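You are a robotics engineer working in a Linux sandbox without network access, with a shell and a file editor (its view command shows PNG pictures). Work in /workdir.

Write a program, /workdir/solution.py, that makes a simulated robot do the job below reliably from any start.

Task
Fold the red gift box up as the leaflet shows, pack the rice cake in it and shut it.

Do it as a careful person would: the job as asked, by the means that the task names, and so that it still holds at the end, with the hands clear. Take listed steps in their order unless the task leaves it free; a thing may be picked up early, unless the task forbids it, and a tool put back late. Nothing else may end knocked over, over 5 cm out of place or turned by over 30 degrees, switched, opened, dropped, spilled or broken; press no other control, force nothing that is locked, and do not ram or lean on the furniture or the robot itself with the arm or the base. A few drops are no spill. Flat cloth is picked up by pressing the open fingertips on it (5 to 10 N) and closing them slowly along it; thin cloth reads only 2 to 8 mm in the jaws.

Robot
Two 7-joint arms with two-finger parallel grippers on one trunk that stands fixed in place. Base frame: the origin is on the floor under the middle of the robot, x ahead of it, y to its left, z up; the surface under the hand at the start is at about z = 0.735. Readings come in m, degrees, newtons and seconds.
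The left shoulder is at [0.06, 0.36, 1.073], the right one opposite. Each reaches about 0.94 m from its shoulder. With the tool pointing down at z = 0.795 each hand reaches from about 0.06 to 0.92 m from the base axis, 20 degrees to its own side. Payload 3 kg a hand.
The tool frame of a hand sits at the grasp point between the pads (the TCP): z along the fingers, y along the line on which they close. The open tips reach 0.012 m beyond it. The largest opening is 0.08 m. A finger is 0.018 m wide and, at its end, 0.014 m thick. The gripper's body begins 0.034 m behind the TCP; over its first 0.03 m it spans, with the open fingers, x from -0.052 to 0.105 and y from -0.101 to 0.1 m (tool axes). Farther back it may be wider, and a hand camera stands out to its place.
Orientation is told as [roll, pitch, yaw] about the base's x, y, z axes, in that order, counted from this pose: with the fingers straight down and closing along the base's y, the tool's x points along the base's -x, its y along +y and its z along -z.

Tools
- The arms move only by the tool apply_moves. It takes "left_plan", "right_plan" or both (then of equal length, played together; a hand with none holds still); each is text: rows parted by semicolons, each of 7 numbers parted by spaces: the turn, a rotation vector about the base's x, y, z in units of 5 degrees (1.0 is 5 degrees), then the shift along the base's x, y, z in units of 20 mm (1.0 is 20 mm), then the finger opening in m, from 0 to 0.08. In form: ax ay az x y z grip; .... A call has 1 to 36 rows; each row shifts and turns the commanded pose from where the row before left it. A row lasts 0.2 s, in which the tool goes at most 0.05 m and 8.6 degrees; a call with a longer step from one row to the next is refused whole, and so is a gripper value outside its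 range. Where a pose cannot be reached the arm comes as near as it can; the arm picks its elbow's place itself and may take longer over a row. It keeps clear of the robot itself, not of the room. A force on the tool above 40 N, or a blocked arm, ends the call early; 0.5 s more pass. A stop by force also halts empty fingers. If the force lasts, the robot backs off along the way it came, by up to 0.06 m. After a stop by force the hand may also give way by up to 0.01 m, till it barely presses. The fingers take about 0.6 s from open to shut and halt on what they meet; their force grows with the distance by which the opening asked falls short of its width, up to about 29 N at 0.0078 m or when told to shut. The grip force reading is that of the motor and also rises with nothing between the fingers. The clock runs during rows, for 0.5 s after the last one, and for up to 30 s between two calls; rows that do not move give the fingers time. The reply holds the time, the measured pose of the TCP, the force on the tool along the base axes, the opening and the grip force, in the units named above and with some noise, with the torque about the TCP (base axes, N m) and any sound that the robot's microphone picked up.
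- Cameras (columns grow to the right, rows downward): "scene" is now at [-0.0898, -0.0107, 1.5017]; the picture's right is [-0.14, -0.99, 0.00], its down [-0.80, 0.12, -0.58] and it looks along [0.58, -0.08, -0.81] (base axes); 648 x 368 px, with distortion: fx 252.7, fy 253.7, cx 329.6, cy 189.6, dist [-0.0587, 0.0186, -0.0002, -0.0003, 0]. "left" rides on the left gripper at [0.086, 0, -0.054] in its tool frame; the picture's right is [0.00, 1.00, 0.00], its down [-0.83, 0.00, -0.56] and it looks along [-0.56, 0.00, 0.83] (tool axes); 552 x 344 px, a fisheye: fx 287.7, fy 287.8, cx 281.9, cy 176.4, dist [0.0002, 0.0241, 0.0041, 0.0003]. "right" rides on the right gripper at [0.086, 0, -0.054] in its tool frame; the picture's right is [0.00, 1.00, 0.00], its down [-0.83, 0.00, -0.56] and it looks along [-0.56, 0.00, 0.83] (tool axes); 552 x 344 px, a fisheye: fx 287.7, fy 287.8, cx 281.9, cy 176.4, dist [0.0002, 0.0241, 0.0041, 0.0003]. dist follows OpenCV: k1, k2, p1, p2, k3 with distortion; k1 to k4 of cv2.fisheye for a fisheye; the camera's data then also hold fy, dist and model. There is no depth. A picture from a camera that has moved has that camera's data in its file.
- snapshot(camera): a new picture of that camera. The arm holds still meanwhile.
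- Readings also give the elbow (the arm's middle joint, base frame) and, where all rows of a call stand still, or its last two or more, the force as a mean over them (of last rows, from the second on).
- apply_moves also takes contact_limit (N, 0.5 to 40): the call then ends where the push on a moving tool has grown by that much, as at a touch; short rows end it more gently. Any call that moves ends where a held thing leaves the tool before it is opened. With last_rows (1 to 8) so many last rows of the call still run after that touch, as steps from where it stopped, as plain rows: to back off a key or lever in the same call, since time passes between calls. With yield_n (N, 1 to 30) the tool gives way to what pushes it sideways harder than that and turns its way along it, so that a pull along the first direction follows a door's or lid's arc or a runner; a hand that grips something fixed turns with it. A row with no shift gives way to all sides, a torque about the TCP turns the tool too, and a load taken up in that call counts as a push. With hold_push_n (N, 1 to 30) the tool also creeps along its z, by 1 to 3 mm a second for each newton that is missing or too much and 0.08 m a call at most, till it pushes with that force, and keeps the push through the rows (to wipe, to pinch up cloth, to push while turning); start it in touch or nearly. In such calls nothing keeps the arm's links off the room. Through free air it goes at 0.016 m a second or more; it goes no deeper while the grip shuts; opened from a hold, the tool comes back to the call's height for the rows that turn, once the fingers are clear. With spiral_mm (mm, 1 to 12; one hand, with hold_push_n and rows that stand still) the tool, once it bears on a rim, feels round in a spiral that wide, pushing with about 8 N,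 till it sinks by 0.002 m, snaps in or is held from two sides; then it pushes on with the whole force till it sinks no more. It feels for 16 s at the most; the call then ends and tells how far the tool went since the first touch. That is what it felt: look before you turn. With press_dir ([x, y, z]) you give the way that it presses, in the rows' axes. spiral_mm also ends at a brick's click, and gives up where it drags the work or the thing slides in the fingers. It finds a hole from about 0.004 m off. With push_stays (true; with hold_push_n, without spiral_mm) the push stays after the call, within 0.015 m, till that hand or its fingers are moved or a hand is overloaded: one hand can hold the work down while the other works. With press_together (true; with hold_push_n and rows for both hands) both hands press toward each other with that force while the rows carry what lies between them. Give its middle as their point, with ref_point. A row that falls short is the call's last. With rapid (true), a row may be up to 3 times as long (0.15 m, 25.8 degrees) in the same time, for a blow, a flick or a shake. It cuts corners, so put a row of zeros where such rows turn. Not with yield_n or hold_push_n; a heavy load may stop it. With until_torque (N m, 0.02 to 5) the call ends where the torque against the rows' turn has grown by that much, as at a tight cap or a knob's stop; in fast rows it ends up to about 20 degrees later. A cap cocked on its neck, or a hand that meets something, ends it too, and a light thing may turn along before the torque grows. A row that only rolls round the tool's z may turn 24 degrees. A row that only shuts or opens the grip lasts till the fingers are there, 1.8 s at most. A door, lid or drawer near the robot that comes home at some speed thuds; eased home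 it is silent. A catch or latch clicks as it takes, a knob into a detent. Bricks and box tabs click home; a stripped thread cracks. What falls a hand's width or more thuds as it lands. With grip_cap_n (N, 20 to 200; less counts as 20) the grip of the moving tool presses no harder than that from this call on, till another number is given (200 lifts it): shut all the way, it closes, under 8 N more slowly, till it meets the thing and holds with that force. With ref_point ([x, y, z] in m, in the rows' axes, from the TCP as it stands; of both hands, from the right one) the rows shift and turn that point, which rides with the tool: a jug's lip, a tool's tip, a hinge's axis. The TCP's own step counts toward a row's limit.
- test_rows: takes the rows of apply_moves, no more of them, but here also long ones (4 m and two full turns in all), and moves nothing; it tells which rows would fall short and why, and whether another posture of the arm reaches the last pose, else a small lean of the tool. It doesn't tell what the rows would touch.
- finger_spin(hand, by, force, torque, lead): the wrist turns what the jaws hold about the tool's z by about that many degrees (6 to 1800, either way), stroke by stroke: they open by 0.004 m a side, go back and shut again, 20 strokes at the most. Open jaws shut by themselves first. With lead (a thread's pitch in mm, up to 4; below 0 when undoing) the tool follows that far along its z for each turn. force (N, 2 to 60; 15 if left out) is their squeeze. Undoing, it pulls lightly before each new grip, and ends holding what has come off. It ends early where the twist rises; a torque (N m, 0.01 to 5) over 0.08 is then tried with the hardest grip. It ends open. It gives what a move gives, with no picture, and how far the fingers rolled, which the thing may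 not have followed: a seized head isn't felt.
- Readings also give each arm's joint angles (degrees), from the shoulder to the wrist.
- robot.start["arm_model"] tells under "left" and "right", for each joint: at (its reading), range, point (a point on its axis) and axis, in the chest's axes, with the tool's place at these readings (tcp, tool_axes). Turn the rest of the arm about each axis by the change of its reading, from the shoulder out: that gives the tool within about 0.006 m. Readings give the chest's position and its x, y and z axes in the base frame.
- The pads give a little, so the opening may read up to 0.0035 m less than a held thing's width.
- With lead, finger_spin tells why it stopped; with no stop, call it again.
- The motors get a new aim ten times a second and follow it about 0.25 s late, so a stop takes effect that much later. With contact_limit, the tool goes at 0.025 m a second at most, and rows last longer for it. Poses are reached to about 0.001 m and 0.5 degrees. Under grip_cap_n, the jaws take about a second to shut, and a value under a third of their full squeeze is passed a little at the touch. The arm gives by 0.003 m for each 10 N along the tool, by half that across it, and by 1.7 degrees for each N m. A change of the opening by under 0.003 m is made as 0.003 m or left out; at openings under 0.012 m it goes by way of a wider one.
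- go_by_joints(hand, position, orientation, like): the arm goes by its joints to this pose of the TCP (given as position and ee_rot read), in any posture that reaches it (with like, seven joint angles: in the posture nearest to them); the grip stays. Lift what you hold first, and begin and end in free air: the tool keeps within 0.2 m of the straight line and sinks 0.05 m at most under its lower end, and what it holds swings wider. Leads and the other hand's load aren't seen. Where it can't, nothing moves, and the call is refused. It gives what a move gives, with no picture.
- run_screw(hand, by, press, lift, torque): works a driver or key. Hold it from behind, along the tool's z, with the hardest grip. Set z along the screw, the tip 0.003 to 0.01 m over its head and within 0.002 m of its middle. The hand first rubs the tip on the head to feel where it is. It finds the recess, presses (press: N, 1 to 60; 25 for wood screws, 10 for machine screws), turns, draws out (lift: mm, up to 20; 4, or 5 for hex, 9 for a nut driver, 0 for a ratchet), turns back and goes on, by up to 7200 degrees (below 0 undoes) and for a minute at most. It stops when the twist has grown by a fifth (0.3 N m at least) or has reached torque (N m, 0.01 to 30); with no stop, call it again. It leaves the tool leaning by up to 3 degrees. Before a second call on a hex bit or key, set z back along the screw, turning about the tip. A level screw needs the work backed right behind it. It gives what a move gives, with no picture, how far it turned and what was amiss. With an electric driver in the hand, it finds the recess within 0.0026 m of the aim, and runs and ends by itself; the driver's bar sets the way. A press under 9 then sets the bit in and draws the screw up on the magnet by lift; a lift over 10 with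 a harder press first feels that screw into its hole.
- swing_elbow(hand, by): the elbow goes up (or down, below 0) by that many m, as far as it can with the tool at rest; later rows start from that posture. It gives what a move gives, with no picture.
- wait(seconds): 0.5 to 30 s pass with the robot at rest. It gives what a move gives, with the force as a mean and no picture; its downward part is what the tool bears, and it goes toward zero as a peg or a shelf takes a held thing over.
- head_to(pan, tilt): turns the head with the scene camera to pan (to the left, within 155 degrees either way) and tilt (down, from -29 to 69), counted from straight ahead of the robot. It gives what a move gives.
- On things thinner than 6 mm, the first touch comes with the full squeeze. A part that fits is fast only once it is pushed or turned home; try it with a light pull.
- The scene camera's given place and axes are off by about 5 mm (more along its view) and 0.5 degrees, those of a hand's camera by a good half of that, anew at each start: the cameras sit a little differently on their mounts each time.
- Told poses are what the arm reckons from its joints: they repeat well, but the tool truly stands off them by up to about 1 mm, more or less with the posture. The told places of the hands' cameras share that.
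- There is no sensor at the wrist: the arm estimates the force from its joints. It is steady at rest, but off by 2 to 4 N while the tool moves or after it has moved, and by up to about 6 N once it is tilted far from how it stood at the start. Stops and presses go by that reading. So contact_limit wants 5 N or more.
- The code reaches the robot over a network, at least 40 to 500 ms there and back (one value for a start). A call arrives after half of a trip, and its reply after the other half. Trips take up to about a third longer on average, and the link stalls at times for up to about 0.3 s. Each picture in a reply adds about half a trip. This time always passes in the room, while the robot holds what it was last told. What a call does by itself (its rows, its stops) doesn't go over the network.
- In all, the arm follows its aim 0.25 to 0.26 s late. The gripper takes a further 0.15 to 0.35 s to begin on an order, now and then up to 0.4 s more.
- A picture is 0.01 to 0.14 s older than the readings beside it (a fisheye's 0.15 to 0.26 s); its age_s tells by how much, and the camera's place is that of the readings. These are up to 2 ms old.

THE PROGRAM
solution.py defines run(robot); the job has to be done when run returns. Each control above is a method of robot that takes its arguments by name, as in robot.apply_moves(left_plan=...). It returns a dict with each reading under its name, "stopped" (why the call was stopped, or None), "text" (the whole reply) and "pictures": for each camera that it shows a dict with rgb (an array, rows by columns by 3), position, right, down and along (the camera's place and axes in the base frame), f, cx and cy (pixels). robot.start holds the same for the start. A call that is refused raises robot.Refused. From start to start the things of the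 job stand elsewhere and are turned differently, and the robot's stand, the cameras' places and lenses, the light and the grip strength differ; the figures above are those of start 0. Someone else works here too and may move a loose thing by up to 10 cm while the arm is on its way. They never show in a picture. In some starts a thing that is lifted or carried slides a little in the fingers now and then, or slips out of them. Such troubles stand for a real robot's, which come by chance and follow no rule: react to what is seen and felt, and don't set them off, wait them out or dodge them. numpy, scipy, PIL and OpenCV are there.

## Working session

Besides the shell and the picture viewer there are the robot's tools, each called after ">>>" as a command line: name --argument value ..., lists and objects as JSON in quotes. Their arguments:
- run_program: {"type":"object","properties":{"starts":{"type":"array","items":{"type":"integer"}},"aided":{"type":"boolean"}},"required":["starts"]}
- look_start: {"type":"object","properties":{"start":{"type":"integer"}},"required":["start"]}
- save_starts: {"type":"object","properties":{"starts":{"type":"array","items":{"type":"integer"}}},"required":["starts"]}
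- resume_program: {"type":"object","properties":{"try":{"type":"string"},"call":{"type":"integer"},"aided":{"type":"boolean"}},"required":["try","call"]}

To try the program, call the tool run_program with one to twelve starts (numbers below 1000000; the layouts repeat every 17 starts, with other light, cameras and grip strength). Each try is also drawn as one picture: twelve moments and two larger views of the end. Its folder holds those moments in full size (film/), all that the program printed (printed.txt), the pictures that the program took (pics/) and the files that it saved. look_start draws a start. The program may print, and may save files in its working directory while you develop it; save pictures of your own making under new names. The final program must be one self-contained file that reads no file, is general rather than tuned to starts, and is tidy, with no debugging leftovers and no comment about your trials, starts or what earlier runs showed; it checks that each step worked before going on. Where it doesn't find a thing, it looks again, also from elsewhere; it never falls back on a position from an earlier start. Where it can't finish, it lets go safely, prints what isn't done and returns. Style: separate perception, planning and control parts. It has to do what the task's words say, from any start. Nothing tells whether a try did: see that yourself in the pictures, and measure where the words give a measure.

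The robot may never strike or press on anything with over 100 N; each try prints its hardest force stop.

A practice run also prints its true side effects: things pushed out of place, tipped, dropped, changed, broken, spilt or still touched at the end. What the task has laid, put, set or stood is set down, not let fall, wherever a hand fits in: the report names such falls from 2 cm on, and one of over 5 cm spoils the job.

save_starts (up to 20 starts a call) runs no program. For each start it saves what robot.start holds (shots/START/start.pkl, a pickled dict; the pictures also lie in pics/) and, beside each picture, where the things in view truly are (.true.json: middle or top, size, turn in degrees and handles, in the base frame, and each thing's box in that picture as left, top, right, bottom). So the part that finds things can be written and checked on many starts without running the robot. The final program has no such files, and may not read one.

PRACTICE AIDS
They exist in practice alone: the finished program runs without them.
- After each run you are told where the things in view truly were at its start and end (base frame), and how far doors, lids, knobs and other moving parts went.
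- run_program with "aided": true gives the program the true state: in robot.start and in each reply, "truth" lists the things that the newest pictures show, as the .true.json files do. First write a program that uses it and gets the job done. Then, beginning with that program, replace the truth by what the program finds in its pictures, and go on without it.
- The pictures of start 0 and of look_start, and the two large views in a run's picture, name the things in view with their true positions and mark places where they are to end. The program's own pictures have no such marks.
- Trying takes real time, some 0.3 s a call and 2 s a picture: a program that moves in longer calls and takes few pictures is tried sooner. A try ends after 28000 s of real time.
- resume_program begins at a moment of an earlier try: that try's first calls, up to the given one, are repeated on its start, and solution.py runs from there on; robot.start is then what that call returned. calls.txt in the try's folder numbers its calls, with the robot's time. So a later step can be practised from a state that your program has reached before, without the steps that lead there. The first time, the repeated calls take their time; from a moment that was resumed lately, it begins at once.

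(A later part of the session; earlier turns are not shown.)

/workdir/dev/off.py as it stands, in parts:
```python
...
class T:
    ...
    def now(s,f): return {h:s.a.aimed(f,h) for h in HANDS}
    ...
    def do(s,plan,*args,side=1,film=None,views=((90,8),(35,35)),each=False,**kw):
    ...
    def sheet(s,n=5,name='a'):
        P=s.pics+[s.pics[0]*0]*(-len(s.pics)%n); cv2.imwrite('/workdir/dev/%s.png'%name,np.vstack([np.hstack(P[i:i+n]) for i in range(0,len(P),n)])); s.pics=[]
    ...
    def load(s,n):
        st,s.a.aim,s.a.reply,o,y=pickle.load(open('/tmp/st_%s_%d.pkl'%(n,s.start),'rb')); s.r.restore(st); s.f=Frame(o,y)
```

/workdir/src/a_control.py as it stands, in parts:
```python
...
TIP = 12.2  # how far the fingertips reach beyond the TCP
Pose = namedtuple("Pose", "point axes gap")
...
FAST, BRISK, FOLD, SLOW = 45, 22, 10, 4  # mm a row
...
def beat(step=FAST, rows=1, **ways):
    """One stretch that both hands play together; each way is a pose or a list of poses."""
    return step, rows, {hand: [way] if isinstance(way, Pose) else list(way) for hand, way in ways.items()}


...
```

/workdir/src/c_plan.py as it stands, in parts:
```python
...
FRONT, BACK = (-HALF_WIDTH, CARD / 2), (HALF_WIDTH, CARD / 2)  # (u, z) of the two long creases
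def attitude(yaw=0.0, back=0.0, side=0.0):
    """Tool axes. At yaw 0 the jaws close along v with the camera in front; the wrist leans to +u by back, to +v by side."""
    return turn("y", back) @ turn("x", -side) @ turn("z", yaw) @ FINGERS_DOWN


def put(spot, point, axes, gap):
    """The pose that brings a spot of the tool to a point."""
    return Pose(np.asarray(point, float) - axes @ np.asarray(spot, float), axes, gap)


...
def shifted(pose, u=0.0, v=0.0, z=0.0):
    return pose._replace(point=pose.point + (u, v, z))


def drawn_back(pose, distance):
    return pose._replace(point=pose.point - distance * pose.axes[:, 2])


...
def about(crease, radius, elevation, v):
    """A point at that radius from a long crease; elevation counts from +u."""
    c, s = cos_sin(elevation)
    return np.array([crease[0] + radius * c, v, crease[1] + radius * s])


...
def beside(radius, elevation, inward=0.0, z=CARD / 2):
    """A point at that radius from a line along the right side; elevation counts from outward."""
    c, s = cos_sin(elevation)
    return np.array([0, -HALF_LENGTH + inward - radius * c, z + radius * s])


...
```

>>> resume_program --try "runs/018_start1" --call 39 --aided true

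```text
start 1: the program ran to its end; ended at 96 s after 15 calls; force stops 0; side effects: gift box front is still touched; picture: runs/024_start1/film.png
truly, at the start (base frame, m): red gift box middle [0.425, -0.085, 0.745], turned -91.0 degrees; rice cake middle [0.563, 0.227, 0.761], turned 50.0 degrees; red gift box inside top [0.429, -0.085, 0.747], turned -91.0 degrees; red gift box right lid wing middle [0.574, -0.195, 0.745], turned to 0.0 degrees (shut 90.0, open 0.0); red gift box right back ear middle [0.499, -0.201, 0.745], turned to 0.0 degrees (shut 90.0, open 0.0); red gift box right wall top middle [0.424, -0.246, 0.745], turned to -0.0 degrees (shut 90.0, open 0.0); red gift box right inner wall middle [0.423, -0.278, 0.745], turned to -0.0 degrees (shut 90.0, open 0.0); red gift box right outer wall middle [0.424, -0.213, 0.745], turned to 0.0 degrees (shut 90.0, open 0.0); red gift box lid middle [0.576, -0.086, 0.745], turned to -0.0 degrees (shut 90.0, open 0.0); gift box leaflet middle [0.789, -0.089, 0.877], turned -91.0 degrees; red gift box back wall middle [0.501, -0.086, 0.745], turned to -0.0 degrees (shut 90.0, open 0.0); gift box work board middle [0.61, -0.087, 0.739], turned -91.0 degrees; red gift box tuck flap middle [0.646, -0.087, 0.745], turned to -0.0 degrees (shut 90.0, open 0.0); red gift box right front ear middle [0.35, -0.199, 0.745], turned to -0.0 degrees (shut 90.0, open 0.0); red gift box left inner wall middle [0.427, 0.108, 0.745], turned to -0.0 degrees (shut 90.0, open 0.0); red gift box left lid wing middle [0.576, 0.022, 0.745], turned to 0.0 degrees (shut 90.0, open 0.0)
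truly, at the end (base frame, m): red gift box middle [0.427, -0.087, 0.746], turned -93.0 degrees; rice cake middle [0.563, 0.228, 0.761], turned 50.0 degrees; red gift box inside top [0.431, -0.087, 0.748], turned -93.0 degrees; red gift box front wall middle [0.38, -0.084, 0.775], turned to 91.0 degrees (shut 90.0, open 0.0); red gift box right front ear middle [0.396, -0.18, 0.773], turned to 89.4 degrees (shut 90.0, open 0.0); red gift box right lid wing middle [0.493, -0.199, 0.847], turned to -0.4 degrees (shut 90.0, open 0.0); red gift box right back ear middle [0.456, -0.183, 0.779], turned to 89.9 degrees (shut 90.0, open 0.0); red gift box right inner wall middle [0.422, -0.178, 0.778], turned to 102.4 degrees (shut 90.0, open 0.0); red gift box right outer wall middle [0.421, -0.185, 0.776], turned to 89.6 degrees (shut 90.0, open 0.0); red gift box right wall top middle [0.421, -0.182, 0.806], turned to 76.7 degrees (shut 90.0, open 0.0); red gift box back wall middle [0.48, -0.09, 0.776], turned to 75.2 degrees (shut 90.0, open 0.0); red gift box lid middle [0.498, -0.091, 0.848], turned to -0.1 degrees (shut 90.0, open 0.0); red gift box left front ear middle [0.386, 0.031, 0.774], turned to -0.0 degrees (shut 90.0, open 0.0); gift box work board middle [0.61, -0.087, 0.739], turned -91.0 degrees; red gift box tuck flap middle [0.515, -0.091, 0.917], turned to 1.3 degrees (shut 90.0, open 0.0); red gift box left outer wall middle [0.433, 0.041, 0.747], turned to 0.9 degrees (shut 90.0, open 0.0)
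truly, parts that move: red gift box right lid wing turns from 90 (shut) to 0 (open) degrees: 0 at the start, -1.3 to 0 on the way, -0.4 at the end; red gift box right back ear turns from 90 (shut) to 0 (open) degrees: 0 at the start, 0 to 90 on the way, 89.9 at the end; red gift box right wall top turns from 90 (shut) to 0 (open) degrees: -0 at the start, -0 to 87.3 on the way, 76.7 at the end; red gift box right inner wall turns from 90 (shut) to 0 (open) degrees: -0 at the start, -0 to 102.4 on the way, 102.4 at the end; red gift box right outer wall turns from 90 (shut) to 0 (open) degrees: 0 at the start, 0 to 89.7 on the way, 89.6 at the end; red gift box lid turns from 90 (shut) to 0 (open) degrees: -0 at the start, -0.1 to -0 on the way, -0.1 at the end; red gift box back wall turns from 90 (shut) to 0 (open) degrees: -0 at the start, -0 to 75.2 on the way, 75.2 at the end; red gift box tuck flap turns from 90 (shut) to 0 (open) degrees: -0 at the start, -0 to 1.3 on the way, 1.3 at the end
5] [0.01, -0.02, -0.02] [3.0, 0.0, -93.1]
41 ex.0 t=78 d[-0.  1.] y1 t2 | F=83 B=56 rfe=89 rbe=89 ro=90 rt=81 ri=99 | l[ 2. -2. -0.] g3 r[-0.  2.  2.] g10 
   F 82.9 B 55.9 [-0.2, 2.0, 2.3] [0.04, 0.4, 0.21] [10.5, 0.0, -92.7]
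42 ex.0 t=79 d[-1.  1.] y1 t4 | F=80 B=56 rfe=89 rbe=89 ro=90 rt=81 ri=99 | l[ 4. -1.  5.] g4 r[-3.  2.  7.] g10 
   F 80.1 B 55.9 [-2.4, 2.3, 7.3] [-0.19, 0.84, 0.17] [18.0, 0.0, -92.5]
43 ex.0 t=80 d[-2.  2.] y2 t4 | F=80 B=56 rfe=89 rbe=89 ro=90 rt=81 ri=99 | l[ 7. -0.  6.] g6 r[-4.  3.  9.] g10 
   F 79.8 B 55.9 [-3.5, 3.1, 9.0] [-0.67, 1.08, 0.23] [27.0, -0.1, -92.1]
44 ex.0 t=81 d[-0.  1.] y1 t2 | F=80 B=56 rfe=89 rbe=89 ro=90 rt=81 ri=99 | l[ 2. -0.  0.] g3 r[-2.  2.  5.] g10 
   F 79.7 B 55.9 [-2.1, 2.3, 5.2] [-0.35, 0.32, 0.16] [13.5, -0.1, -92.6]
45 ex.0 t=82 d[0. 0.] y0 t0 | F=89 B=56 rfe=89 rbe=89 ro=90 rt=81 ri=99 | l[-1. -3.  2.] g3 r[1. 1. 1.] g10 
   F 89.3 B 55.9 [1.0, 1.4, 0.9] [0.35, -0.05, -0.12] [0.2, -0.1, -93.2]
46 ex.4 t=87 d[ 0. -1.] y0 t0 | F=90 B=56 rfe=89 rbe=89 ro=90 rt=81 ri=99 | l[-0.  2.  1.] g3 r[ 2. -0.  2.] g76 
   F 89.5 B 55.9 [1.9, -0.3, 2.0] [-0.18, 0.01, -0.02] [0.1, -0.1, -93.1]
47 ex.0 t=88 d[ 0. -1.] y0 t0 | F=90 B=73 rfe=89 rbe=89 ro=90 rt=81 ri=99 | l[-2.  2.  0.] g3 r[ 7. -1.  0.] g76 
   F 89.9 B 72.9 [6.6, -1.8, 0.5] [-0.25, 0.05, 0.01] [0.0, -0.1, -93.2]
48 ex.0 t=89 d[-1. -2.] y-1 t2 | F=91 B=74 rfe=89 rbe=89 ro=90 rt=81 ri=99 | l[-6.  2. -0.] g3 r[ 8. -1.  1.] g76 
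   F 91.3 B 73.8 [8.2, -1.8, 1.2] [-0.05, -0.19, -0.14] [0.3, -0.2, -93.5]
49 ex.0 t=90 d[-2. -4.] y-2 t4 | F=91 B=74 rfe=89 rbe=89 ro=90 rt=81 ri=99 | l[-13.   1.   1.] g3 r[13. -1. -1.] g76 
   F 91.3 B 74.3 [13.1, -1.2, -1.1] [-0.07, -0.54, -0.34] [0.7, -0.2, -94.0]
50 ex.0 t=92 d[-3. -5.] y-2 t5 | F=91 B=75 rfe=89 rbe=90 ro=90 rt=80 ri=99 | l[-18.   1.   2.] g3 r[19. -1. -1.] g76 
   F 91.3 B 74.7 [19.4, -2.3, -0.9] [0.01, -0.56, -0.39] [0.9, -0.3, -94.4]
51 ex.0 t=92 d[-4. -6.] y-3 t7 | F=91 B=75 rfe=89 rbe=90 ro=90 rt=80 ri=99 | l[-22.   1.   2.] g4 r[25. -1. -3.] g76 
   F 91.3 B 74.9 [25.1, -2.1, -2.9] [-0.1, -0.59, -0.53] [0.9, -0.2, -94.7]
52 ex.0 t=94 d[-4. -7.] y-5 t9 | F=91 B=75 rfe=89 rbe=90 ro=90 rt=79 ri=100 | l[-26.   2.   3.] g5 r[29. -1. -2.] g76 
   F 91.3 B 75.1 [28.8, -2.3, -2.2] [-0.1, -0.73, -0.58] [0.8, -0.1, -94.9]
53 ex.0 t=95 d[ 0. -1.] y0 t1 | F=91 B=75 rfe=89 rbe=90 ro=90 rt=77 ri=102 | l[-1.  0.  0.] g3 r[3. 0. 3.] g76 
   F 91.1 B 75.2 [2.7, -0.1, 3.5] [-0.08, -0.04, 0.14] [0.0, 0.0, -93.0]
```

```bash
cd /workdir
cat > dev/p1.py <<'E'
def jaws(inward, z, yaw, gap): return put((0, 0, TIP), beside(0, 0, inward, z), attitude(yaw), gap)
def eg(a,gap,back=None): return Pose(about(BACK,37,a,121),attitude(-90,back=90-a if back is None else back,side=33),gap)
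def to_ear(now):
    L=now['left']._replace(gap=30)
    return [beat(left=L),beat(left=[shifted(L,v=50,z=45),drawn_back(eg(62,50,16),60)]),beat(BRISK,left=eg(62,50,16)),beat(FOLD,left=eg(71,0),rows=3)]
def rot(a): return [beat(SLOW,left=eg(a,0),rows=2)]
E
cat > dev/o1.py <<'E'
exec(open('/workdir/dev/off.py').read())
t=T(1); t.load('latched')
exec(open('/workdir/dev/p1.py').read())
V=((0,8),(-120,30))
t.do(to_ear,film=1,views=V,each=True)
for u in (76,82,88):
    t.do(rot,u,film=1,views=V)
t.sheet(5)
E
python3 dev/o1.py
```

```text
to_ear.0 t=67 d[-0.  0.] y-0.0 t1 | F=81 B=60 rfe=89 rbe=89 ro=89 rt=90 ri=90 | !arms=6 F/Ltip+=32 F/Ltip-=32 Rtip+/ri=3 Rtip-/ro=2 rbe/ri=0 rbe/ro=1 rfe/ri=1 rfe/ro=1
to_ear.1 t=69 d[-1.  0.] y-0.1 t3 | F=71 B=60 rfe=89 rbe=89 ro=89 rt=90 ri=90 | Lbody/lw=0 Rtip+/ri=3 Rtip-/ro=2 rbe/ro=1 rfe/ri=1 rfe/ro=1
to_ear.2 t=70 d[0. 0.] y-1.1 t3 | F=69 B=60 rfe=89 rbe=89 ro=90 rt=90 ri=90 | Lbody/lw=2 Rtip+/ri=3 Rtip-/ro=4 rbe/ro=1 rfe/ri=1 rfe/ro=1
to_ear.3 t=72 d[-3. -0.] y-1.4 t0 | F=67 B=70 Lid=-14 lw=-11 rfe=88 rbe=89 ro=90 rt=91 ri=91 | Lblack/lw=8 Lbody/lw=3 Ltip+/lbe=45 Ltip-/lbe=31 Rtip+/ri=6 Rtip-/ro=7 rbe/ri=2 rbe/ro=2 rfe/ri=1 rfe/ro=1
rot t=73 d[-5. -0.] y-3.0 t0 | F=66 B=76 Lid=-14 lw=-11 rfe=89 rbe=87 ro=90 rt=90 ri=91 | Lblack/lw=5 Ltip+/lbe=49 Ltip-/lbe=46 Rtip+/ri=7 Rtip-/ro=10 rbe/ri=2 rbe/ro=1 rfe/ri=2 rfe/ro=1
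rot t=74 d[-5. -1.] y-3.6 t0 | F=65 B=81 Lid=-14 lbe=3 lw=-10 rfe=89 rbe=87 ro=90 rt=90 ri=91 | Lblack/lw=5 Ltip+/lbe=50 Ltip-/lbe=45 Rblack/rw=2 Rtip+/ri=8 Rtip-/ro=11 rbe/ri=2 rbe/ro=1 rfe/ri=1 rfe/ro=1
rot t=75 d[-4. -1.] y-2.0 t0 | F=64 B=85 Lid=-14 lw=-9 rfe=89 rbe=88 ro=90 rt=90 ri=90 | Lblack/lw=5 Lid/Rblack=6 Ltip+/lbe=38 Ltip-/lbe=36 Rblack/rw=3 Rtip+/ri=4 Rtip-/ro=10 rbe/ri=1 rbe/ro=2 rfe/ri=1 rfe/ro=1
```

```bash
cd /workdir && ls && ls dev src runs
```

```text
dev
pics
runs
shots
solution.py
src
start0
dev:
a.png
b.png
b.sh
build.py
e10.py
e11.py
e12.py
e13.py
e14.py
e15.py
e2.py
e3.py
e4.py
e5.py
e6.py
e7.py
e8.py
e9.py
kin.py
lib.py
log.jsonl
m1.png
m2.png
model.py
mont.py
o1.py
o2.py
off.py
p1.py
r1.py
r2.py
real.py
rect.py
s1.py
t1.py
t2.py
t3.py
z.png

runs:
002_start1
003_start1
004_start1
005_start2
006_start2
007_start2
008_start2
009_start1
010_start1
011_start1
012_start1
013_start1
014_start16
015_start16
016_start16
017_start16
018_start1
019_start1
020_start1
021_start1
022_start1
023_start1
024_start1

src:
a_control.py
c_plan.py
```

```bash
cd /workdir && cat src/a_control.py && cat src/c_plan.py
```

```text
"""Fold the gift box as its leaflet shows, pack the rice cake and shut the lid.

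Lengths are in mm and angles in degrees unless they go to the robot. Work is planned in the box
frame: origin on the board under the middle of the box floor, u toward the lid, v to the left, z up.
"""
from collections import namedtuple

import cv2
import numpy as np
from scipy import ndimage, optimize
from scipy.spatial.transform import Rotation

HANDS = ("left", "right")
FINGERS_DOWN = np.diag([-1.0, 1.0, -1.0])
TIP = 12.2  # how far the fingertips reach beyond the TCP

Pose = namedtuple("Pose", "point axes gap")


class Trouble(Exception):
    """A step did not go as planned."""


def turn(axis, angle):
    return Rotation.from_euler(axis, angle, degrees=True).as_matrix()


def cos_sin(angle):
    return np.cos(np.radians(angle)), np.sin(np.radians(angle))


def angle_between(axes, other):
    return np.degrees(np.arccos(np.clip((np.trace(axes @ other.T) - 1) / 2, -1, 1)))


class Frame:
    """A level frame on the board. Mirrored, it swaps left and right, hands included."""

    def __init__(self, origin, yaw, side=1):
        self.origin, self.yaw, self.side = np.array(origin, float), yaw, side
        self.flip = np.diag([1.0, side, 1.0])
        self.axes = turn("z", yaw) @ self.flip

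    def mirrored(self, side=-1):
        return Frame(self.origin, self.yaw, self.side * side)

    def moved(self, u=0.0, v=0.0, z=0.0, yaw=0.0):
        return Frame(self.to_base((u, v, z)), self.yaw + self.side * yaw, self.side)

    def to_base(self, points):
        return np.asarray(points, float) @ self.axes.T + self.origin

    def from_base(self, points):
        return (np.asarray(points, float) - self.origin) @ self.axes

    def hand(self, name):
        return name if self.side > 0 else HANDS[name == "left"]

    def pose_to_base(self, pose):
        return Pose(self.to_base(pose.point), self.axes @ pose.axes @ self.flip, pose.gap)

    def pose_from_base(self, pose):
        return Pose(self.from_base(pose.point), self.axes.T @ pose.axes @ self.flip, pose.gap)


# ---------------------------------------------------------------------------------------------
# Control
# ---------------------------------------------------------------------------------------------

FAST, BRISK, FOLD, SLOW = 45, 22, 10, 4  # mm a row
ROW_TURN, CALL_ROWS = 8.3, 36


def beat(step=FAST, rows=1, **ways):
    """One stretch that both hands play together; each way is a pose or a list of poses."""
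    return step, rows, {hand: [way] if isinstance(way, Pose) else list(way) for hand, way in ways.items()}


def blend(start, end, share):
    swing = Rotation.from_matrix(end.axes @ start.axes.T).as_rotvec()
    return Pose(start.point + share * (end.point - start.point),
                Rotation.from_rotvec(share * swing).as_matrix() @ start.axes, end.gap)


def rows_along(way, step):
    """How many rows it takes to reach each pose of a way from its first."""
    legs = [max(np.linalg.norm(b.point - a.point) / step, angle_between(a.axes, b.axes) / ROW_TURN, 1e-6)
            for a, b in zip(way, way[1:])]
    return np.concatenate([[0], np.cumsum(legs)])


def sample(way, marks, count):
    poses = []
    for mark in np.linspace(0, marks[-1], count + 1)[1:]:
        leg = min(np.searchsorted(marks, mark - 1e-9), len(way) - 1)
        poses.append(blend(way[leg - 1], way[leg], (mark - marks[leg - 1]) / (marks[leg] - marks[leg - 1])))
    return poses


def row_text(start, end):
    swing = Rotation.from_matrix(end.axes @ start.axes.T).as_rotvec(degrees=True)
    numbers = [*swing / 5, *(end.point - start.point) / 20, end.gap / 1000]
    return " ".join(f"{number:.5f}" for number in numbers)


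class Arms:
    """Plays planned beats on the robot and keeps track of where both hands were sent."""

    def __init__(self, robot):
        self.robot, self.reply = robot, robot.start
        self.aim = {hand: self.measured(hand) for hand in HANDS}

    def measured(self, hand):
        axes = Rotation.from_euler("xyz", self.reply[hand + "_ee_rot"], degrees=True).as_matrix() @ FINGERS_DOWN
        gap = float(np.clip(self.reply[hand + "_finger_gap"] * 1000, 0, 80))
        return Pose(np.array(self.reply[hand + "_position"]) * 1000, axes, gap)

    def aimed(self, frame, hand):
        return frame.pose_from_base(self.aim[frame.hand(hand)])

    def felt(self, frame, hand):
        return frame.pose_from_base(self.measured(frame.hand(hand)))

    def tracks(self, frame, beats):
        """The pose of each hand after every row, beginning with the present one."""
        tracks = {hand: [self.aim[hand]] for hand in HANDS}
        for step, least, ways in beats:
            ways = {frame.hand(hand): [tracks[frame.hand(hand)][-1]] + [frame.pose_to_base(pose) for pose in way]
                    for hand, way in ways.items()}
            marks = {hand: rows_along(way, step) for hand, way in ways.items()}
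            count = max([least] + [int(np.ceil(mark[-1] - 0.01)) for mark in marks.values()])
            for hand, track in tracks.items():
                track += sample(ways[hand], marks[hand], count) if hand in ways else [track[-1]] * count
        return tracks

    def play(self, frame, beats, **options):
        tracks = self.tracks(frame, beats)
        for first in range(0, len(tracks["left"]) - 1, CALL_ROWS):
            parts = {hand: track[first:first + CALL_ROWS + 1] for hand, track in tracks.items()}
            moving = [hand for hand, part in parts.items() if part[-1] is not part[0]] or HANDS
            plans = {hand + "_plan": ";".join(map(row_text, parts[hand], parts[hand][1:])) for hand in moving}
            self.reply = self.robot.apply_moves(**plans, **options)
            self.aim = {hand: part[-1] for hand, part in parts.items()}
            if self.reply["stopped"] or "out of reach" in self.reply["text"]:
                self.aim = {hand: self.measured(hand)._replace(gap=self.aim[hand].gap) for hand in HANDS}
                raise Trouble(self.reply["stopped"] or "a hand fell short")


# ---------------------------------------------------------------------------------------------
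# Planning
# ---------------------------------------------------------------------------------------------

CARD = 2.8
HALF_WIDTH, HALF_LENGTH, WALL = 46.5, 98.3, 59.0
FRONT, BACK = (-HALF_WIDTH, CARD / 2), (HALF_WIDTH, CARD / 2)  # (u, z) of the two long creases


def attitude(yaw=0.0, back=0.0, side=0.0):
    """Tool axes. At yaw 0 the jaws close along v with the camera in front; the wrist leans to +u by back, to +v by side."""
    return turn("y", back) @ turn("x", -side) @ turn("z", yaw) @ FINGERS_DOWN


def put(spot, point, axes, gap):
    """The pose that brings a spot of the tool to a point."""
    return Pose(np.asarray(point, float) - axes @ np.asarray(spot, float), axes, gap)


def pad(finger, point, axes, gap):
    """The end of the pad of the finger on the tool's +y (1) or -y (-1) side is at the point."""
    return put((0, finger * gap / 2, TIP), point, axes, gap)


def tips(point, axes, gap):
    """The fingertips stand on the point, with their lowest corner at its height."""
    corners = np.array([(x, y, z) for x, z in ((-9, 8.5), (-5.5, TIP), (5.5, TIP), (9, 8.5))
                        for y in (-gap / 2 - 13, gap / 2 + 13)])
    pose = put((0, 0, TIP), point, axes, gap)
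    return shifted(pose, z=point[2] - (corners @ axes[2] + pose.point[2]).min())


def shifted(pose, u=0.0, v=0.0, z=0.0):
    return pose._replace(point=pose.point + (u, v, z))


def drawn_back(pose, distance):
    return pose._replace(point=pose.point - distance * pose.axes[:, 2])


def at_height(pose, z):
    return shifted(pose, z=z - pose.point[2])


def about(crease, radius, elevation, v):
    """A point at that radius from a long crease; elevation counts from +u."""
    c, s = cos_sin(elevation)
    return np.array([crease[0] + radius * c, v, crease[1] + radius * s])


def steps(start, end, size=12):
    return np.linspace(start, end, int(np.ceil(abs(end - start) / size)) + 1)


def slide_forward(distance):
    """Both hands push the far edges of the lid wings."""
    def pushers(u, z):
        return dict(left=tips((u, 110, z), attitude(-90, back=-12), 4), right=tips((u, -110, z), attitude(90, back=-12), 4))
    touch = 197
    return [beat(**pushers(touch + 6, 60)), beat(BRISK, **pushers(touch + 6, 8)), beat(SLOW, **pushers(touch + 6, -0.6)),
            beat(7, **pushers(touch - distance, -0.6)), beat(BRISK, **pushers(touch - distance + 4, 20))]


def swung(pose, pivot, axis, angle):
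    """The pose after a turn about a line through the pivot."""
    swing = turn(axis, angle)
    return Pose(swing @ (pose.point - pivot) + pivot, swing @ pose.axes, pose.gap)


def wall_grip(angle, v, gap=0, reach=40):
    """Jaws astride the front wall, which stands at that angle from flat."""
    return Pose(about(FRONT, reach, 180 - angle, v), attitude(-90, back=angle - 90), gap)


def front_scoop(u, z, back=-26):
    return pad(-1, (u, 18, z), attitude(-90, back=back), 24)


def floor_holder(u, z):
    return tips((u, -95, z), attitude(back=30), 76)


def scoop_arc(crease, radius, end):
    start = [front_scoop(-104, -3), front_scoop(-100, 0, -28), front_scoop(-97, 5, -32)]
    return start, [front_scoop(*about(crease, radius, 180 - a, 0)[::2], back=-32) for a in steps(600 / radius, end)]


def ease_back_crease(now):
    """With the back wall held down, lifting the front edge off the board's step leaves the lid standing clear of the board."""
    start, arc = scoop_arc(BACK, 142, 52)
    down = [shifted(pose, u=-3) for pose in arc[::-1]] + [front_scoop(-110, -3)]
    return [beat(left=at_height(now["left"], 70), right=[at_height(now["right"], 60), tips((120, -130, 50), attitude(45, back=15), 76)]),
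            beat(left=front_scoop(-112, 40), right=floor_holder(70, 30)),
            beat(BRISK, left=front_scoop(-112, 6), right=floor_holder(70, 6)),
            beat(SLOW, left=front_scoop(-112, -3), right=floor_holder(70, -2)),
            beat(SLOW, left=start), beat(BRISK, left=arc), beat(BRISK, left=down),
            beat(BRISK, right=[floor_holder(70, 22), floor_holder(12, 22), floor_holder(12, 6)]), beat(SLOW, right=floor_holder(12, -4.5))]


def fold_front_wall():
    start, arc = scoop_arc(FRONT, 50, 132)
    return [beat(SLOW, left=start), beat(FOLD, left=arc), beat(rows=2),
            beat(BRISK, left=arc[::-1][:7] + [front_scoop(-90, 66, -32)])]


def fold_back_wall():
    def holder(z):
        return tips((-4, 166, z), attitude(-90, side=24), 46)

    def pusher(radius, elevation):
        return put((9, 0, TIP), about(BACK, radius, elevation, 20), attitude(back=18), 76)
    arc = [pusher(196, 9)] + [pusher(182, a) for a in steps(20, 140)]
    return [beat(left=[shifted(holder(90), u=-60, v=-30), holder(40)]), beat(BRISK, left=holder(6)), beat(SLOW, left=holder(-2)),
            beat(right=[floor_holder(12, 30), shifted(pusher(208, 22), u=-90, v=-60, z=40), shifted(pusher(208, 22), z=25)]),
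            beat(BRISK, right=pusher(208, 9)),
            beat(FOLD, right=arc[:2]), beat(30, right=arc[2:]), beat(rows=2),
            beat(right=arc[::-1][:6] + [pusher(228, 72)])]


def take_front_wall(now, angle, v):
    grip = wall_grip(angle, v, 30, reach=32)
    return [beat(left=[at_height(now["left"], 100), drawn_back(grip, 70)], right=tips((60, -220, 200), attitude(), 76)),
            beat(BRISK, left=grip), beat(left=grip._replace(gap=0))]


def ear_point(end, wall, fold, along, up):
    """A point of the right ear of the front (-1) or back (1) wall: along from its hinge, up from the wall's foot."""
    (cw, sw), (cf, sf) = cos_sin(wall), cos_sin(fold)
    return np.array([end * (HALF_WIDTH + up * cw - along * sf * sw), -95 - along * cf, CARD / 2 + up * sw + along * sf * cw])


def fold_ear(end, wall, slant):
    """The pad of the outer finger meets the ear's free edge aslant and sweeps it round."""
    def pusher(fold, along):
        return pad(-1, ear_point(end, wall, fold, along, np.interp(fold, (0, 90), (32, 24))) - (0, 0, 9), attitude(end * slant), 40)
    c, s = cos_sin(slant)
    start = shifted(pusher(0, 40), u=end * 12 * s, v=-12 * c)
    arc = [pusher(fold, np.interp(fold, (20, 70), (40, 30))) for fold in steps(0, 120, 15)]
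    return [beat(right=at_height(start, 95)), beat(BRISK, right=start), beat(FOLD, right=arc), beat(),
            beat(BRISK, right=arc[::-1][:5] + [shifted(arc[3], u=end * 4, v=-4)]), beat(right=at_height(arc[3], 95))]


def carry(now, u, v, yaw):
    return [beat(BRISK, left=shifted(swung(now["left"], np.zeros(3), "z", yaw), u, v))]


def beside(radius, elevation, inward=0.0, z=CARD / 2):
    """A point at that radius from a line along the right side; elevation counts from outward."""
    c, s = cos_sin(elevation)
    return np.array([0, -HALF_LENGTH + inward - radius * c, z + radius * s])


def raise_side(now):
    """The left hand tips the box, so that the right one gets a pad under the side flap and folds it up."""
    def scoop(point):
        return pad(-1, point, attitude(side=-27), 44)
    tipped = swung(now["left"], np.array([0, 224, 0]), "x", -4)
    arc = [scoop(beside(np.interp(a, (20, 90), (112, 100)), a)) for a in steps(16, 104)]
    return [beat(right=[at_height(now["right"], 100), scoop((0, -240, 70))]), beat(BRISK, left=tipped, right=scoop((0, -238, 12))),
            beat(FOLD, right=scoop((0, -217, 14))), beat(FOLD, left=now["left"], right=arc[0]), beat(BRISK, right=arc), beat(),
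            beat(BRISK, right=arc[::-1][:5] + [scoop(beside(135, 45))])]


def roll_side(now, wall):
    """The back of the inner finger rolls the flap over the ears; then the jaws press the double wall shut."""
    def pusher(point, side):
        return put((0, 26 + 13, TIP), point, attitude(side=side), 52)

    def jaws(inward, z, side, gap):
        return put((0, 0, TIP), beside(0, 0, inward, z), attitude(side=side), gap)
    upright = swung(now["left"], about(FRONT, 0, 0, 0), "y", 87 - wall)
    rise = [pusher(beside(104, a), -15) for a in steps(38, 88)]
    over = [pusher(beside(np.interp(a, (90, 180), (44, 52)), a, 3.4, 62), -15) for a in steps(100, 180, 20)]
    return [beat(right=[shifted(rise[0], v=-25, z=50), shifted(rise[0], v=-15)]), beat(BRISK, right=rise),
            beat(left=upright), beat(FOLD, right=over),
            beat(FOLD, right=[jaws(17, 38, -10, 52), jaws(14, 22, 0, 52)]), beat(FOLD, right=jaws(3.4, 21, 0, 24), rows=3),
            beat(right=jaws(3.4, 21, 0, 8.5)), beat(3, right=jaws(3.4, 13, 0, 8.5)), beat(), beat(right=jaws(3.4, 22, 0, 8.5))]
```

```bash
cd /workdir && cat dev/off.py && cat dev/real.py && cat dev/build.py && cat dev/r1.py dev/r2.py dev/p1.py dev/o1.py
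```

```text
import sys,time,pickle,os; sys.path.insert(0,'/workdir/dev')
from model import Model,LONG
import numpy as np
np.set_printoptions(precision=0,suppress=True,linewidth=200)
for f in sorted(os.listdir('/workdir/src')):
    if f.endswith('.py'): exec(compile(open('/workdir/src/'+f).read(),f,'exec'))
SH={'red gift box '+v:k for k,v in LONG.items()}
def truth_frame(reply):
    b=[t for t in reply['truth'] if t['name']=='red gift box'][0]
    return Frame((b['centre'][0]*1000,b['centre'][1]*1000,744),b['yaw']+90)
def angles(reply): return {SH[t['name']]:t['now'] for t in reply['truth'] if t['name'] in SH}
class T:
    def __init__(s,start,verbose=True,**kw):
        s.r=Model(start,**kw); s.a=Arms(s.r); s.f0=s.f=truth_frame(s.a.reply); s.pics=[]; s.verbose=verbose; s.start=start; s.flags={}
        am=s.r.apply_moves
        def w(**k):
            r=am(**k)
            for k,v in s.r.log.items(): s.acc[k]=(min if k[0]=='!' and 'reach' not in k else max)(s.acc.get(k,v),v)
            return r
        s.r.apply_moves=w; s.acc={}
    def now(s,f): return {h:s.a.aimed(f,h) for h in HANDS}
    def loc(s): s.f=truth_frame(s.a.reply)
    def do(s,plan,*args,side=1,film=None,views=((90,8),(35,35)),each=False,**kw):
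        f=s.f.mirrored(side); beats=plan(s.now(f),*args) if 'now' in plan.__code__.co_varnames[:1] else plan(*args)
        for i,bs in enumerate([[b] for b in beats] if each else [beats]):
            s.acc={}; s.r.film=bool(film); s.r.frames=[]; err=''
            try: s.a.play(f,bs,**kw)
            except Trouble as e: err=' TROUBLE '+str(e)
            g=truth_frame(s.a.reply); A=angles(s.a.reply)
            s.flags[plan.__name__+str(side)]=' '.join('%s=%.0f'%kv for kv in sorted(s.acc.items()) if kv[0][0]=='!')+err
            if s.verbose: print('%s%s t=%.0f d%s y%.1f t%d | %s | %s%s'%(plan.__name__,'.%d'%i if each else '',s.a.reply['time_s'],s.f.from_base(g.origin)[:2],g.yaw-s.f.yaw,s.a.reply['truth'][0]['tilt'],' '.join('%s=%.0f'%kv for kv in A.items() if abs(kv[1])>2.5),' '.join('%s=%.0f'%kv for kv in sorted(s.acc.items()) if kv[1]>0.3 or kv[0][0]=='!'),err))
            if film:
                F=s.r.frames
                for k in (np.linspace(0,len(F)-1,film+1)[1:] if isinstance(film,int) else [min(k,len(F)-1) for k in film]):
                    im=np.vstack([s.r.view(F[int(k)],*v,W=330,H=260,scale=750) for v in views]); cv2.putText(im,'%s %d'%(plan.__name__[:12],k),(2,12),0,0.45,(0,0,0)); s.pics.append(im)
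    def sheet(s,n=5,name='a'):
        P=s.pics+[s.pics[0]*0]*(-len(s.pics)%n); cv2.imwrite('/workdir/dev/%s.png'%name,np.vstack([np.hstack(P[i:i+n]) for i in range(0,len(P),n)])); s.pics=[]
    def save(s,n): pickle.dump((s.r.state(),s.a.aim,s.a.reply,s.f.origin,s.f.yaw),open('/tmp/st_%s_%d.pkl'%(n,s.start),'wb'))
    def load(s,n):
        st,s.a.aim,s.a.reply,o,y=pickle.load(open('/tmp/st_%s_%d.pkl'%(n,s.start),'rb')); s.r.restore(st); s.f=Frame(o,y)

# ---- development driver ----
import json
np.set_printoptions(precision=0,suppress=True,linewidth=200)
LONG={'F':'front wall','B':'back wall','Lid':'lid','T':'tuck flap'}
for n,w in (('l','left'),('r','right')):
    LONG.update({n+'fe':w+' front ear',n+'be':w+' back ear',n+'w':w+' lid wing',n+'o':w+' outer wall',n+'t':w+' wall top',n+'i':w+' inner wall'})
SH={'red gift box '+v:k for k,v in LONG.items()}
class Spy:
    def __init__(s,robot):
        s.robot=robot; s.start=robot.start; s.Refused=robot.Refused; s.n=RESUME['n'] if RESUME else 0; s.things={}; s.notes=[]; s.see(robot.start); s.last=robot.start
    def see(s,r):
        for t in r.get('truth',[]): s.things[t['name']]=t
    def __getattr__(s,name):
        def call(**k):
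            r=getattr(s.robot,name)(**k); s.n+=1; s.see(r); s.last=r
            for l in r['text'].split('\n'):
                key=l.split(':')[0]
                if not(key.startswith(('left_','right_','chest','head','time_s','stopped','stops so')) or 'allow a turn' in key): s.notes.append(l[:230])
            open('log.jsonl','a').write(json.dumps({'n':s.n,'call':name,**{k:v for k,v in r.items() if k not in('pictures','arm_model')}},default=lambda a:a.tolist())+'\n')
            return r
        return call
    def frame(s):
        b=s.things['red gift box']; return Frame((b['centre'][0]*1000,b['centre'][1]*1000,744),b['yaw']+90)
    def line(s,f):
        g=s.frame(); A={SH[k]:t['now'] for k,t in s.things.items() if k in SH}
        return 'd%s y%.0f t%d | %s'%(f.from_base(g.origin)[:2],g.yaw-f.yaw,s.things['red gift box']['tilt'],' '.join('%s=%.0f'%(k,A[k]) for k in LONG if abs(A.get(k,0))>2.5))
class T:
    def __init__(s,robot):
        s.r=Spy(robot); s.a=Arms(s.r)
        if RESUME:
            s.f=Frame(*RESUME['f']); s.f0=Frame(*RESUME['f0']); s.a.aim={h:Pose(np.array(p),np.array(R),g) for h,(p,R,g) in RESUME['aim'].items()}
        else: s.f0=s.f=s.r.frame()
    def now(s,f): return {h:s.a.aimed(f,h) for h in HANDS}
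    def loc(s): s.f=s.r.frame(); s.keep()
    def keep(s):
        open('state.jsonl','a').write(json.dumps({'n':s.r.n,'f':[s.f.origin,s.f.yaw],'f0':[s.f0.origin,s.f0.yaw],'aim':s.a.aim},default=lambda a:a.tolist())+'\n')
    def save(s,n): pass
    def sheet(s,*a): pass
    def snap(s,*cams):
        for c in cams or ('scene','left','right'): s.r.snapshot(camera=c)
        s.keep()
    def do(s,plan,*args,side=1,film=None,views=None,each=False,**kw):
        f=s.f.mirrored(side); beats=plan(s.now(f),*args) if 'now' in plan.__code__.co_varnames[:1] else plan(*args)
        cuts=list(range(len(beats)+1)) if each is True else [0,*(each or []),len(beats)]
        for i,j in zip(cuts,cuts[1:]):
            err=''; s.r.notes=[]
            try: s.a.play(f,beats[i:j],**kw)
            except Trouble as e: err=' TROUBLE '+str(e)[:200]
            R=s.a.reply
            print('%d %s.%d t=%.0f %s | %s %s%s'%(s.r.n,plan.__name__,j-1,R['time_s'],s.r.line(s.f),' '.join('%s%s g%.0f'%(h[0],np.array(R[h+'_force'])@s.f.axes,R[h+'_finger_gap']*1000) for h in HANDS),' '.join(s.r.notes),err)); s.keep()
            if err and 'held thing' not in err: s.snap(); raise SystemExit
def run(robot):
    try: script(T(robot))
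    except SystemExit: pass
"""build.py exp.py [run call]: solution.py = src + driver + experiment"""
import sys,os,json
s=''.join(open('/workdir/src/'+f).read() for f in sorted(os.listdir('/workdir/src')) if f.endswith('.py'))
if len(sys.argv)>1:
    R=None
    if len(sys.argv)>2: R=[r for r in map(json.loads,open(sys.argv[2]+'/state.jsonl')) if r['n']==int(sys.argv[3])][-1]
    s+='\nRESUME=%r\n'%R+open('/workdir/dev/real.py').read()+open(sys.argv[1]).read()
compile(s,'s','exec'); open('/workdir/solution.py','w').write(s)
def script(t):
    t.do(slide_forward,40); t.loc()
    t.do(ease_back_crease,each=[5,6,7]); t.do(fold_front_wall,each=[3]); t.loc(); t.snap(); t.do(fold_back_wall,each=[5,6,8]); t.loc(); t.snap()
    t.do(take_front_wall,62,70); t.loc(); t.snap(); t.do(carry,45,0,0); t.loc()
    t.do(fold_ear,1,62,45,each=[4]); t.snap('right'); t.do(fold_ear,-1,62,35,each=[4]); t.snap()
    t.do(raise_side,each=[3,6]); t.snap()
    t.do(roll_side,62,each=[3,4,5,8]); t.snap()
def prod(a,v=-78,r=50): return put((7.5,45,11.3),about(BACK,r,a,v)+(1.4,0,0),attitude(back=45),76)
def behind(now):
    R=now['right']._replace(gap=26)
    return [beat(right=R),beat(right=[at_height(R,90),shifted(prod(40,-205),z=55,u=-30),prod(40,-190)]),beat(right=prod(40)),beat(FOLD,right=[prod(55),prod(68)])]
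def push(a): return [beat(SLOW,right=prod(a))]
def jaws(inward, z, yaw, gap): return put((0, 0, TIP), beside(0, 0, inward, z), attitude(yaw), gap)
def script(t):
    def go(*b):
        def ex(): return list(b)
        t.do(ex); print('   F',t.r.things['red gift box front wall']['now'],'B',t.r.things['red gift box back wall']['now'],t.a.reply['right_force'],t.a.reply['left_ft_torque'],t.a.reply['left_ee_rot'])
    go(beat(FOLD, right=jaws(3.4, 21, 0, 24), rows=2),beat(right=jaws(3.4, 21, 0, 8.5)),beat(3, right=jaws(3.4, 13, 0, 8.5)), beat(), beat(right=jaws(3.4, 17, 0, 8.5)))
    L=t.now(t.f)['left']
    for a in (79,71,62,76,90): go(beat(left=swung(L, about(FRONT, 0, 0, 0), "y", a-87),rows=2))
    L=t.now(t.f)['left']; R=t.now(t.f)['right']._replace(gap=26)
    go(beat(right=at_height(R,33)._replace(gap=8.5)),beat(right=R._replace(point=at_height(R,33).point),left=L._replace(gap=24)),beat(right=[at_height(R,90),shifted(prod(40,-205),z=55,u=-30),prod(40,-190)]),beat(right=prod(40),left=shifted(L._replace(gap=24),v=-115)),beat(left=shifted(L,v=-115)))
    for a in (72,80,88,96,104,112):
        go(beat(SLOW if a>72 else FOLD,right=prod(a)))
        if t.r.things['red gift box back wall']['now']>86: break
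    go(beat(FOLD,right=prod(60))); t.snap('right')
def jaws(inward, z, yaw, gap): return put((0, 0, TIP), beside(0, 0, inward, z), attitude(yaw), gap)
def eg(a,gap,back=None): return Pose(about(BACK,37,a,121),attitude(-90,back=90-a if back is None else back,side=33),gap)
def to_ear(now):
    L=now['left']._replace(gap=30)
    return [beat(left=L),beat(left=[shifted(L,v=50,z=45),drawn_back(eg(62,50,16),60)]),beat(BRISK,left=eg(62,50,16)),beat(FOLD,left=eg(71,0),rows=3)]
def rot(a): return [beat(SLOW,left=eg(a,0),rows=2)]
exec(open('/workdir/dev/off.py').read())
t=T(1); t.load('latched')
exec(open('/workdir/dev/p1.py').read())
V=((0,8),(-120,30))
t.do(to_ear,film=1,views=V,each=True)
for u in (76,82,88):
    t.do(rot,u,film=1,views=V)
t.sheet(5)
```

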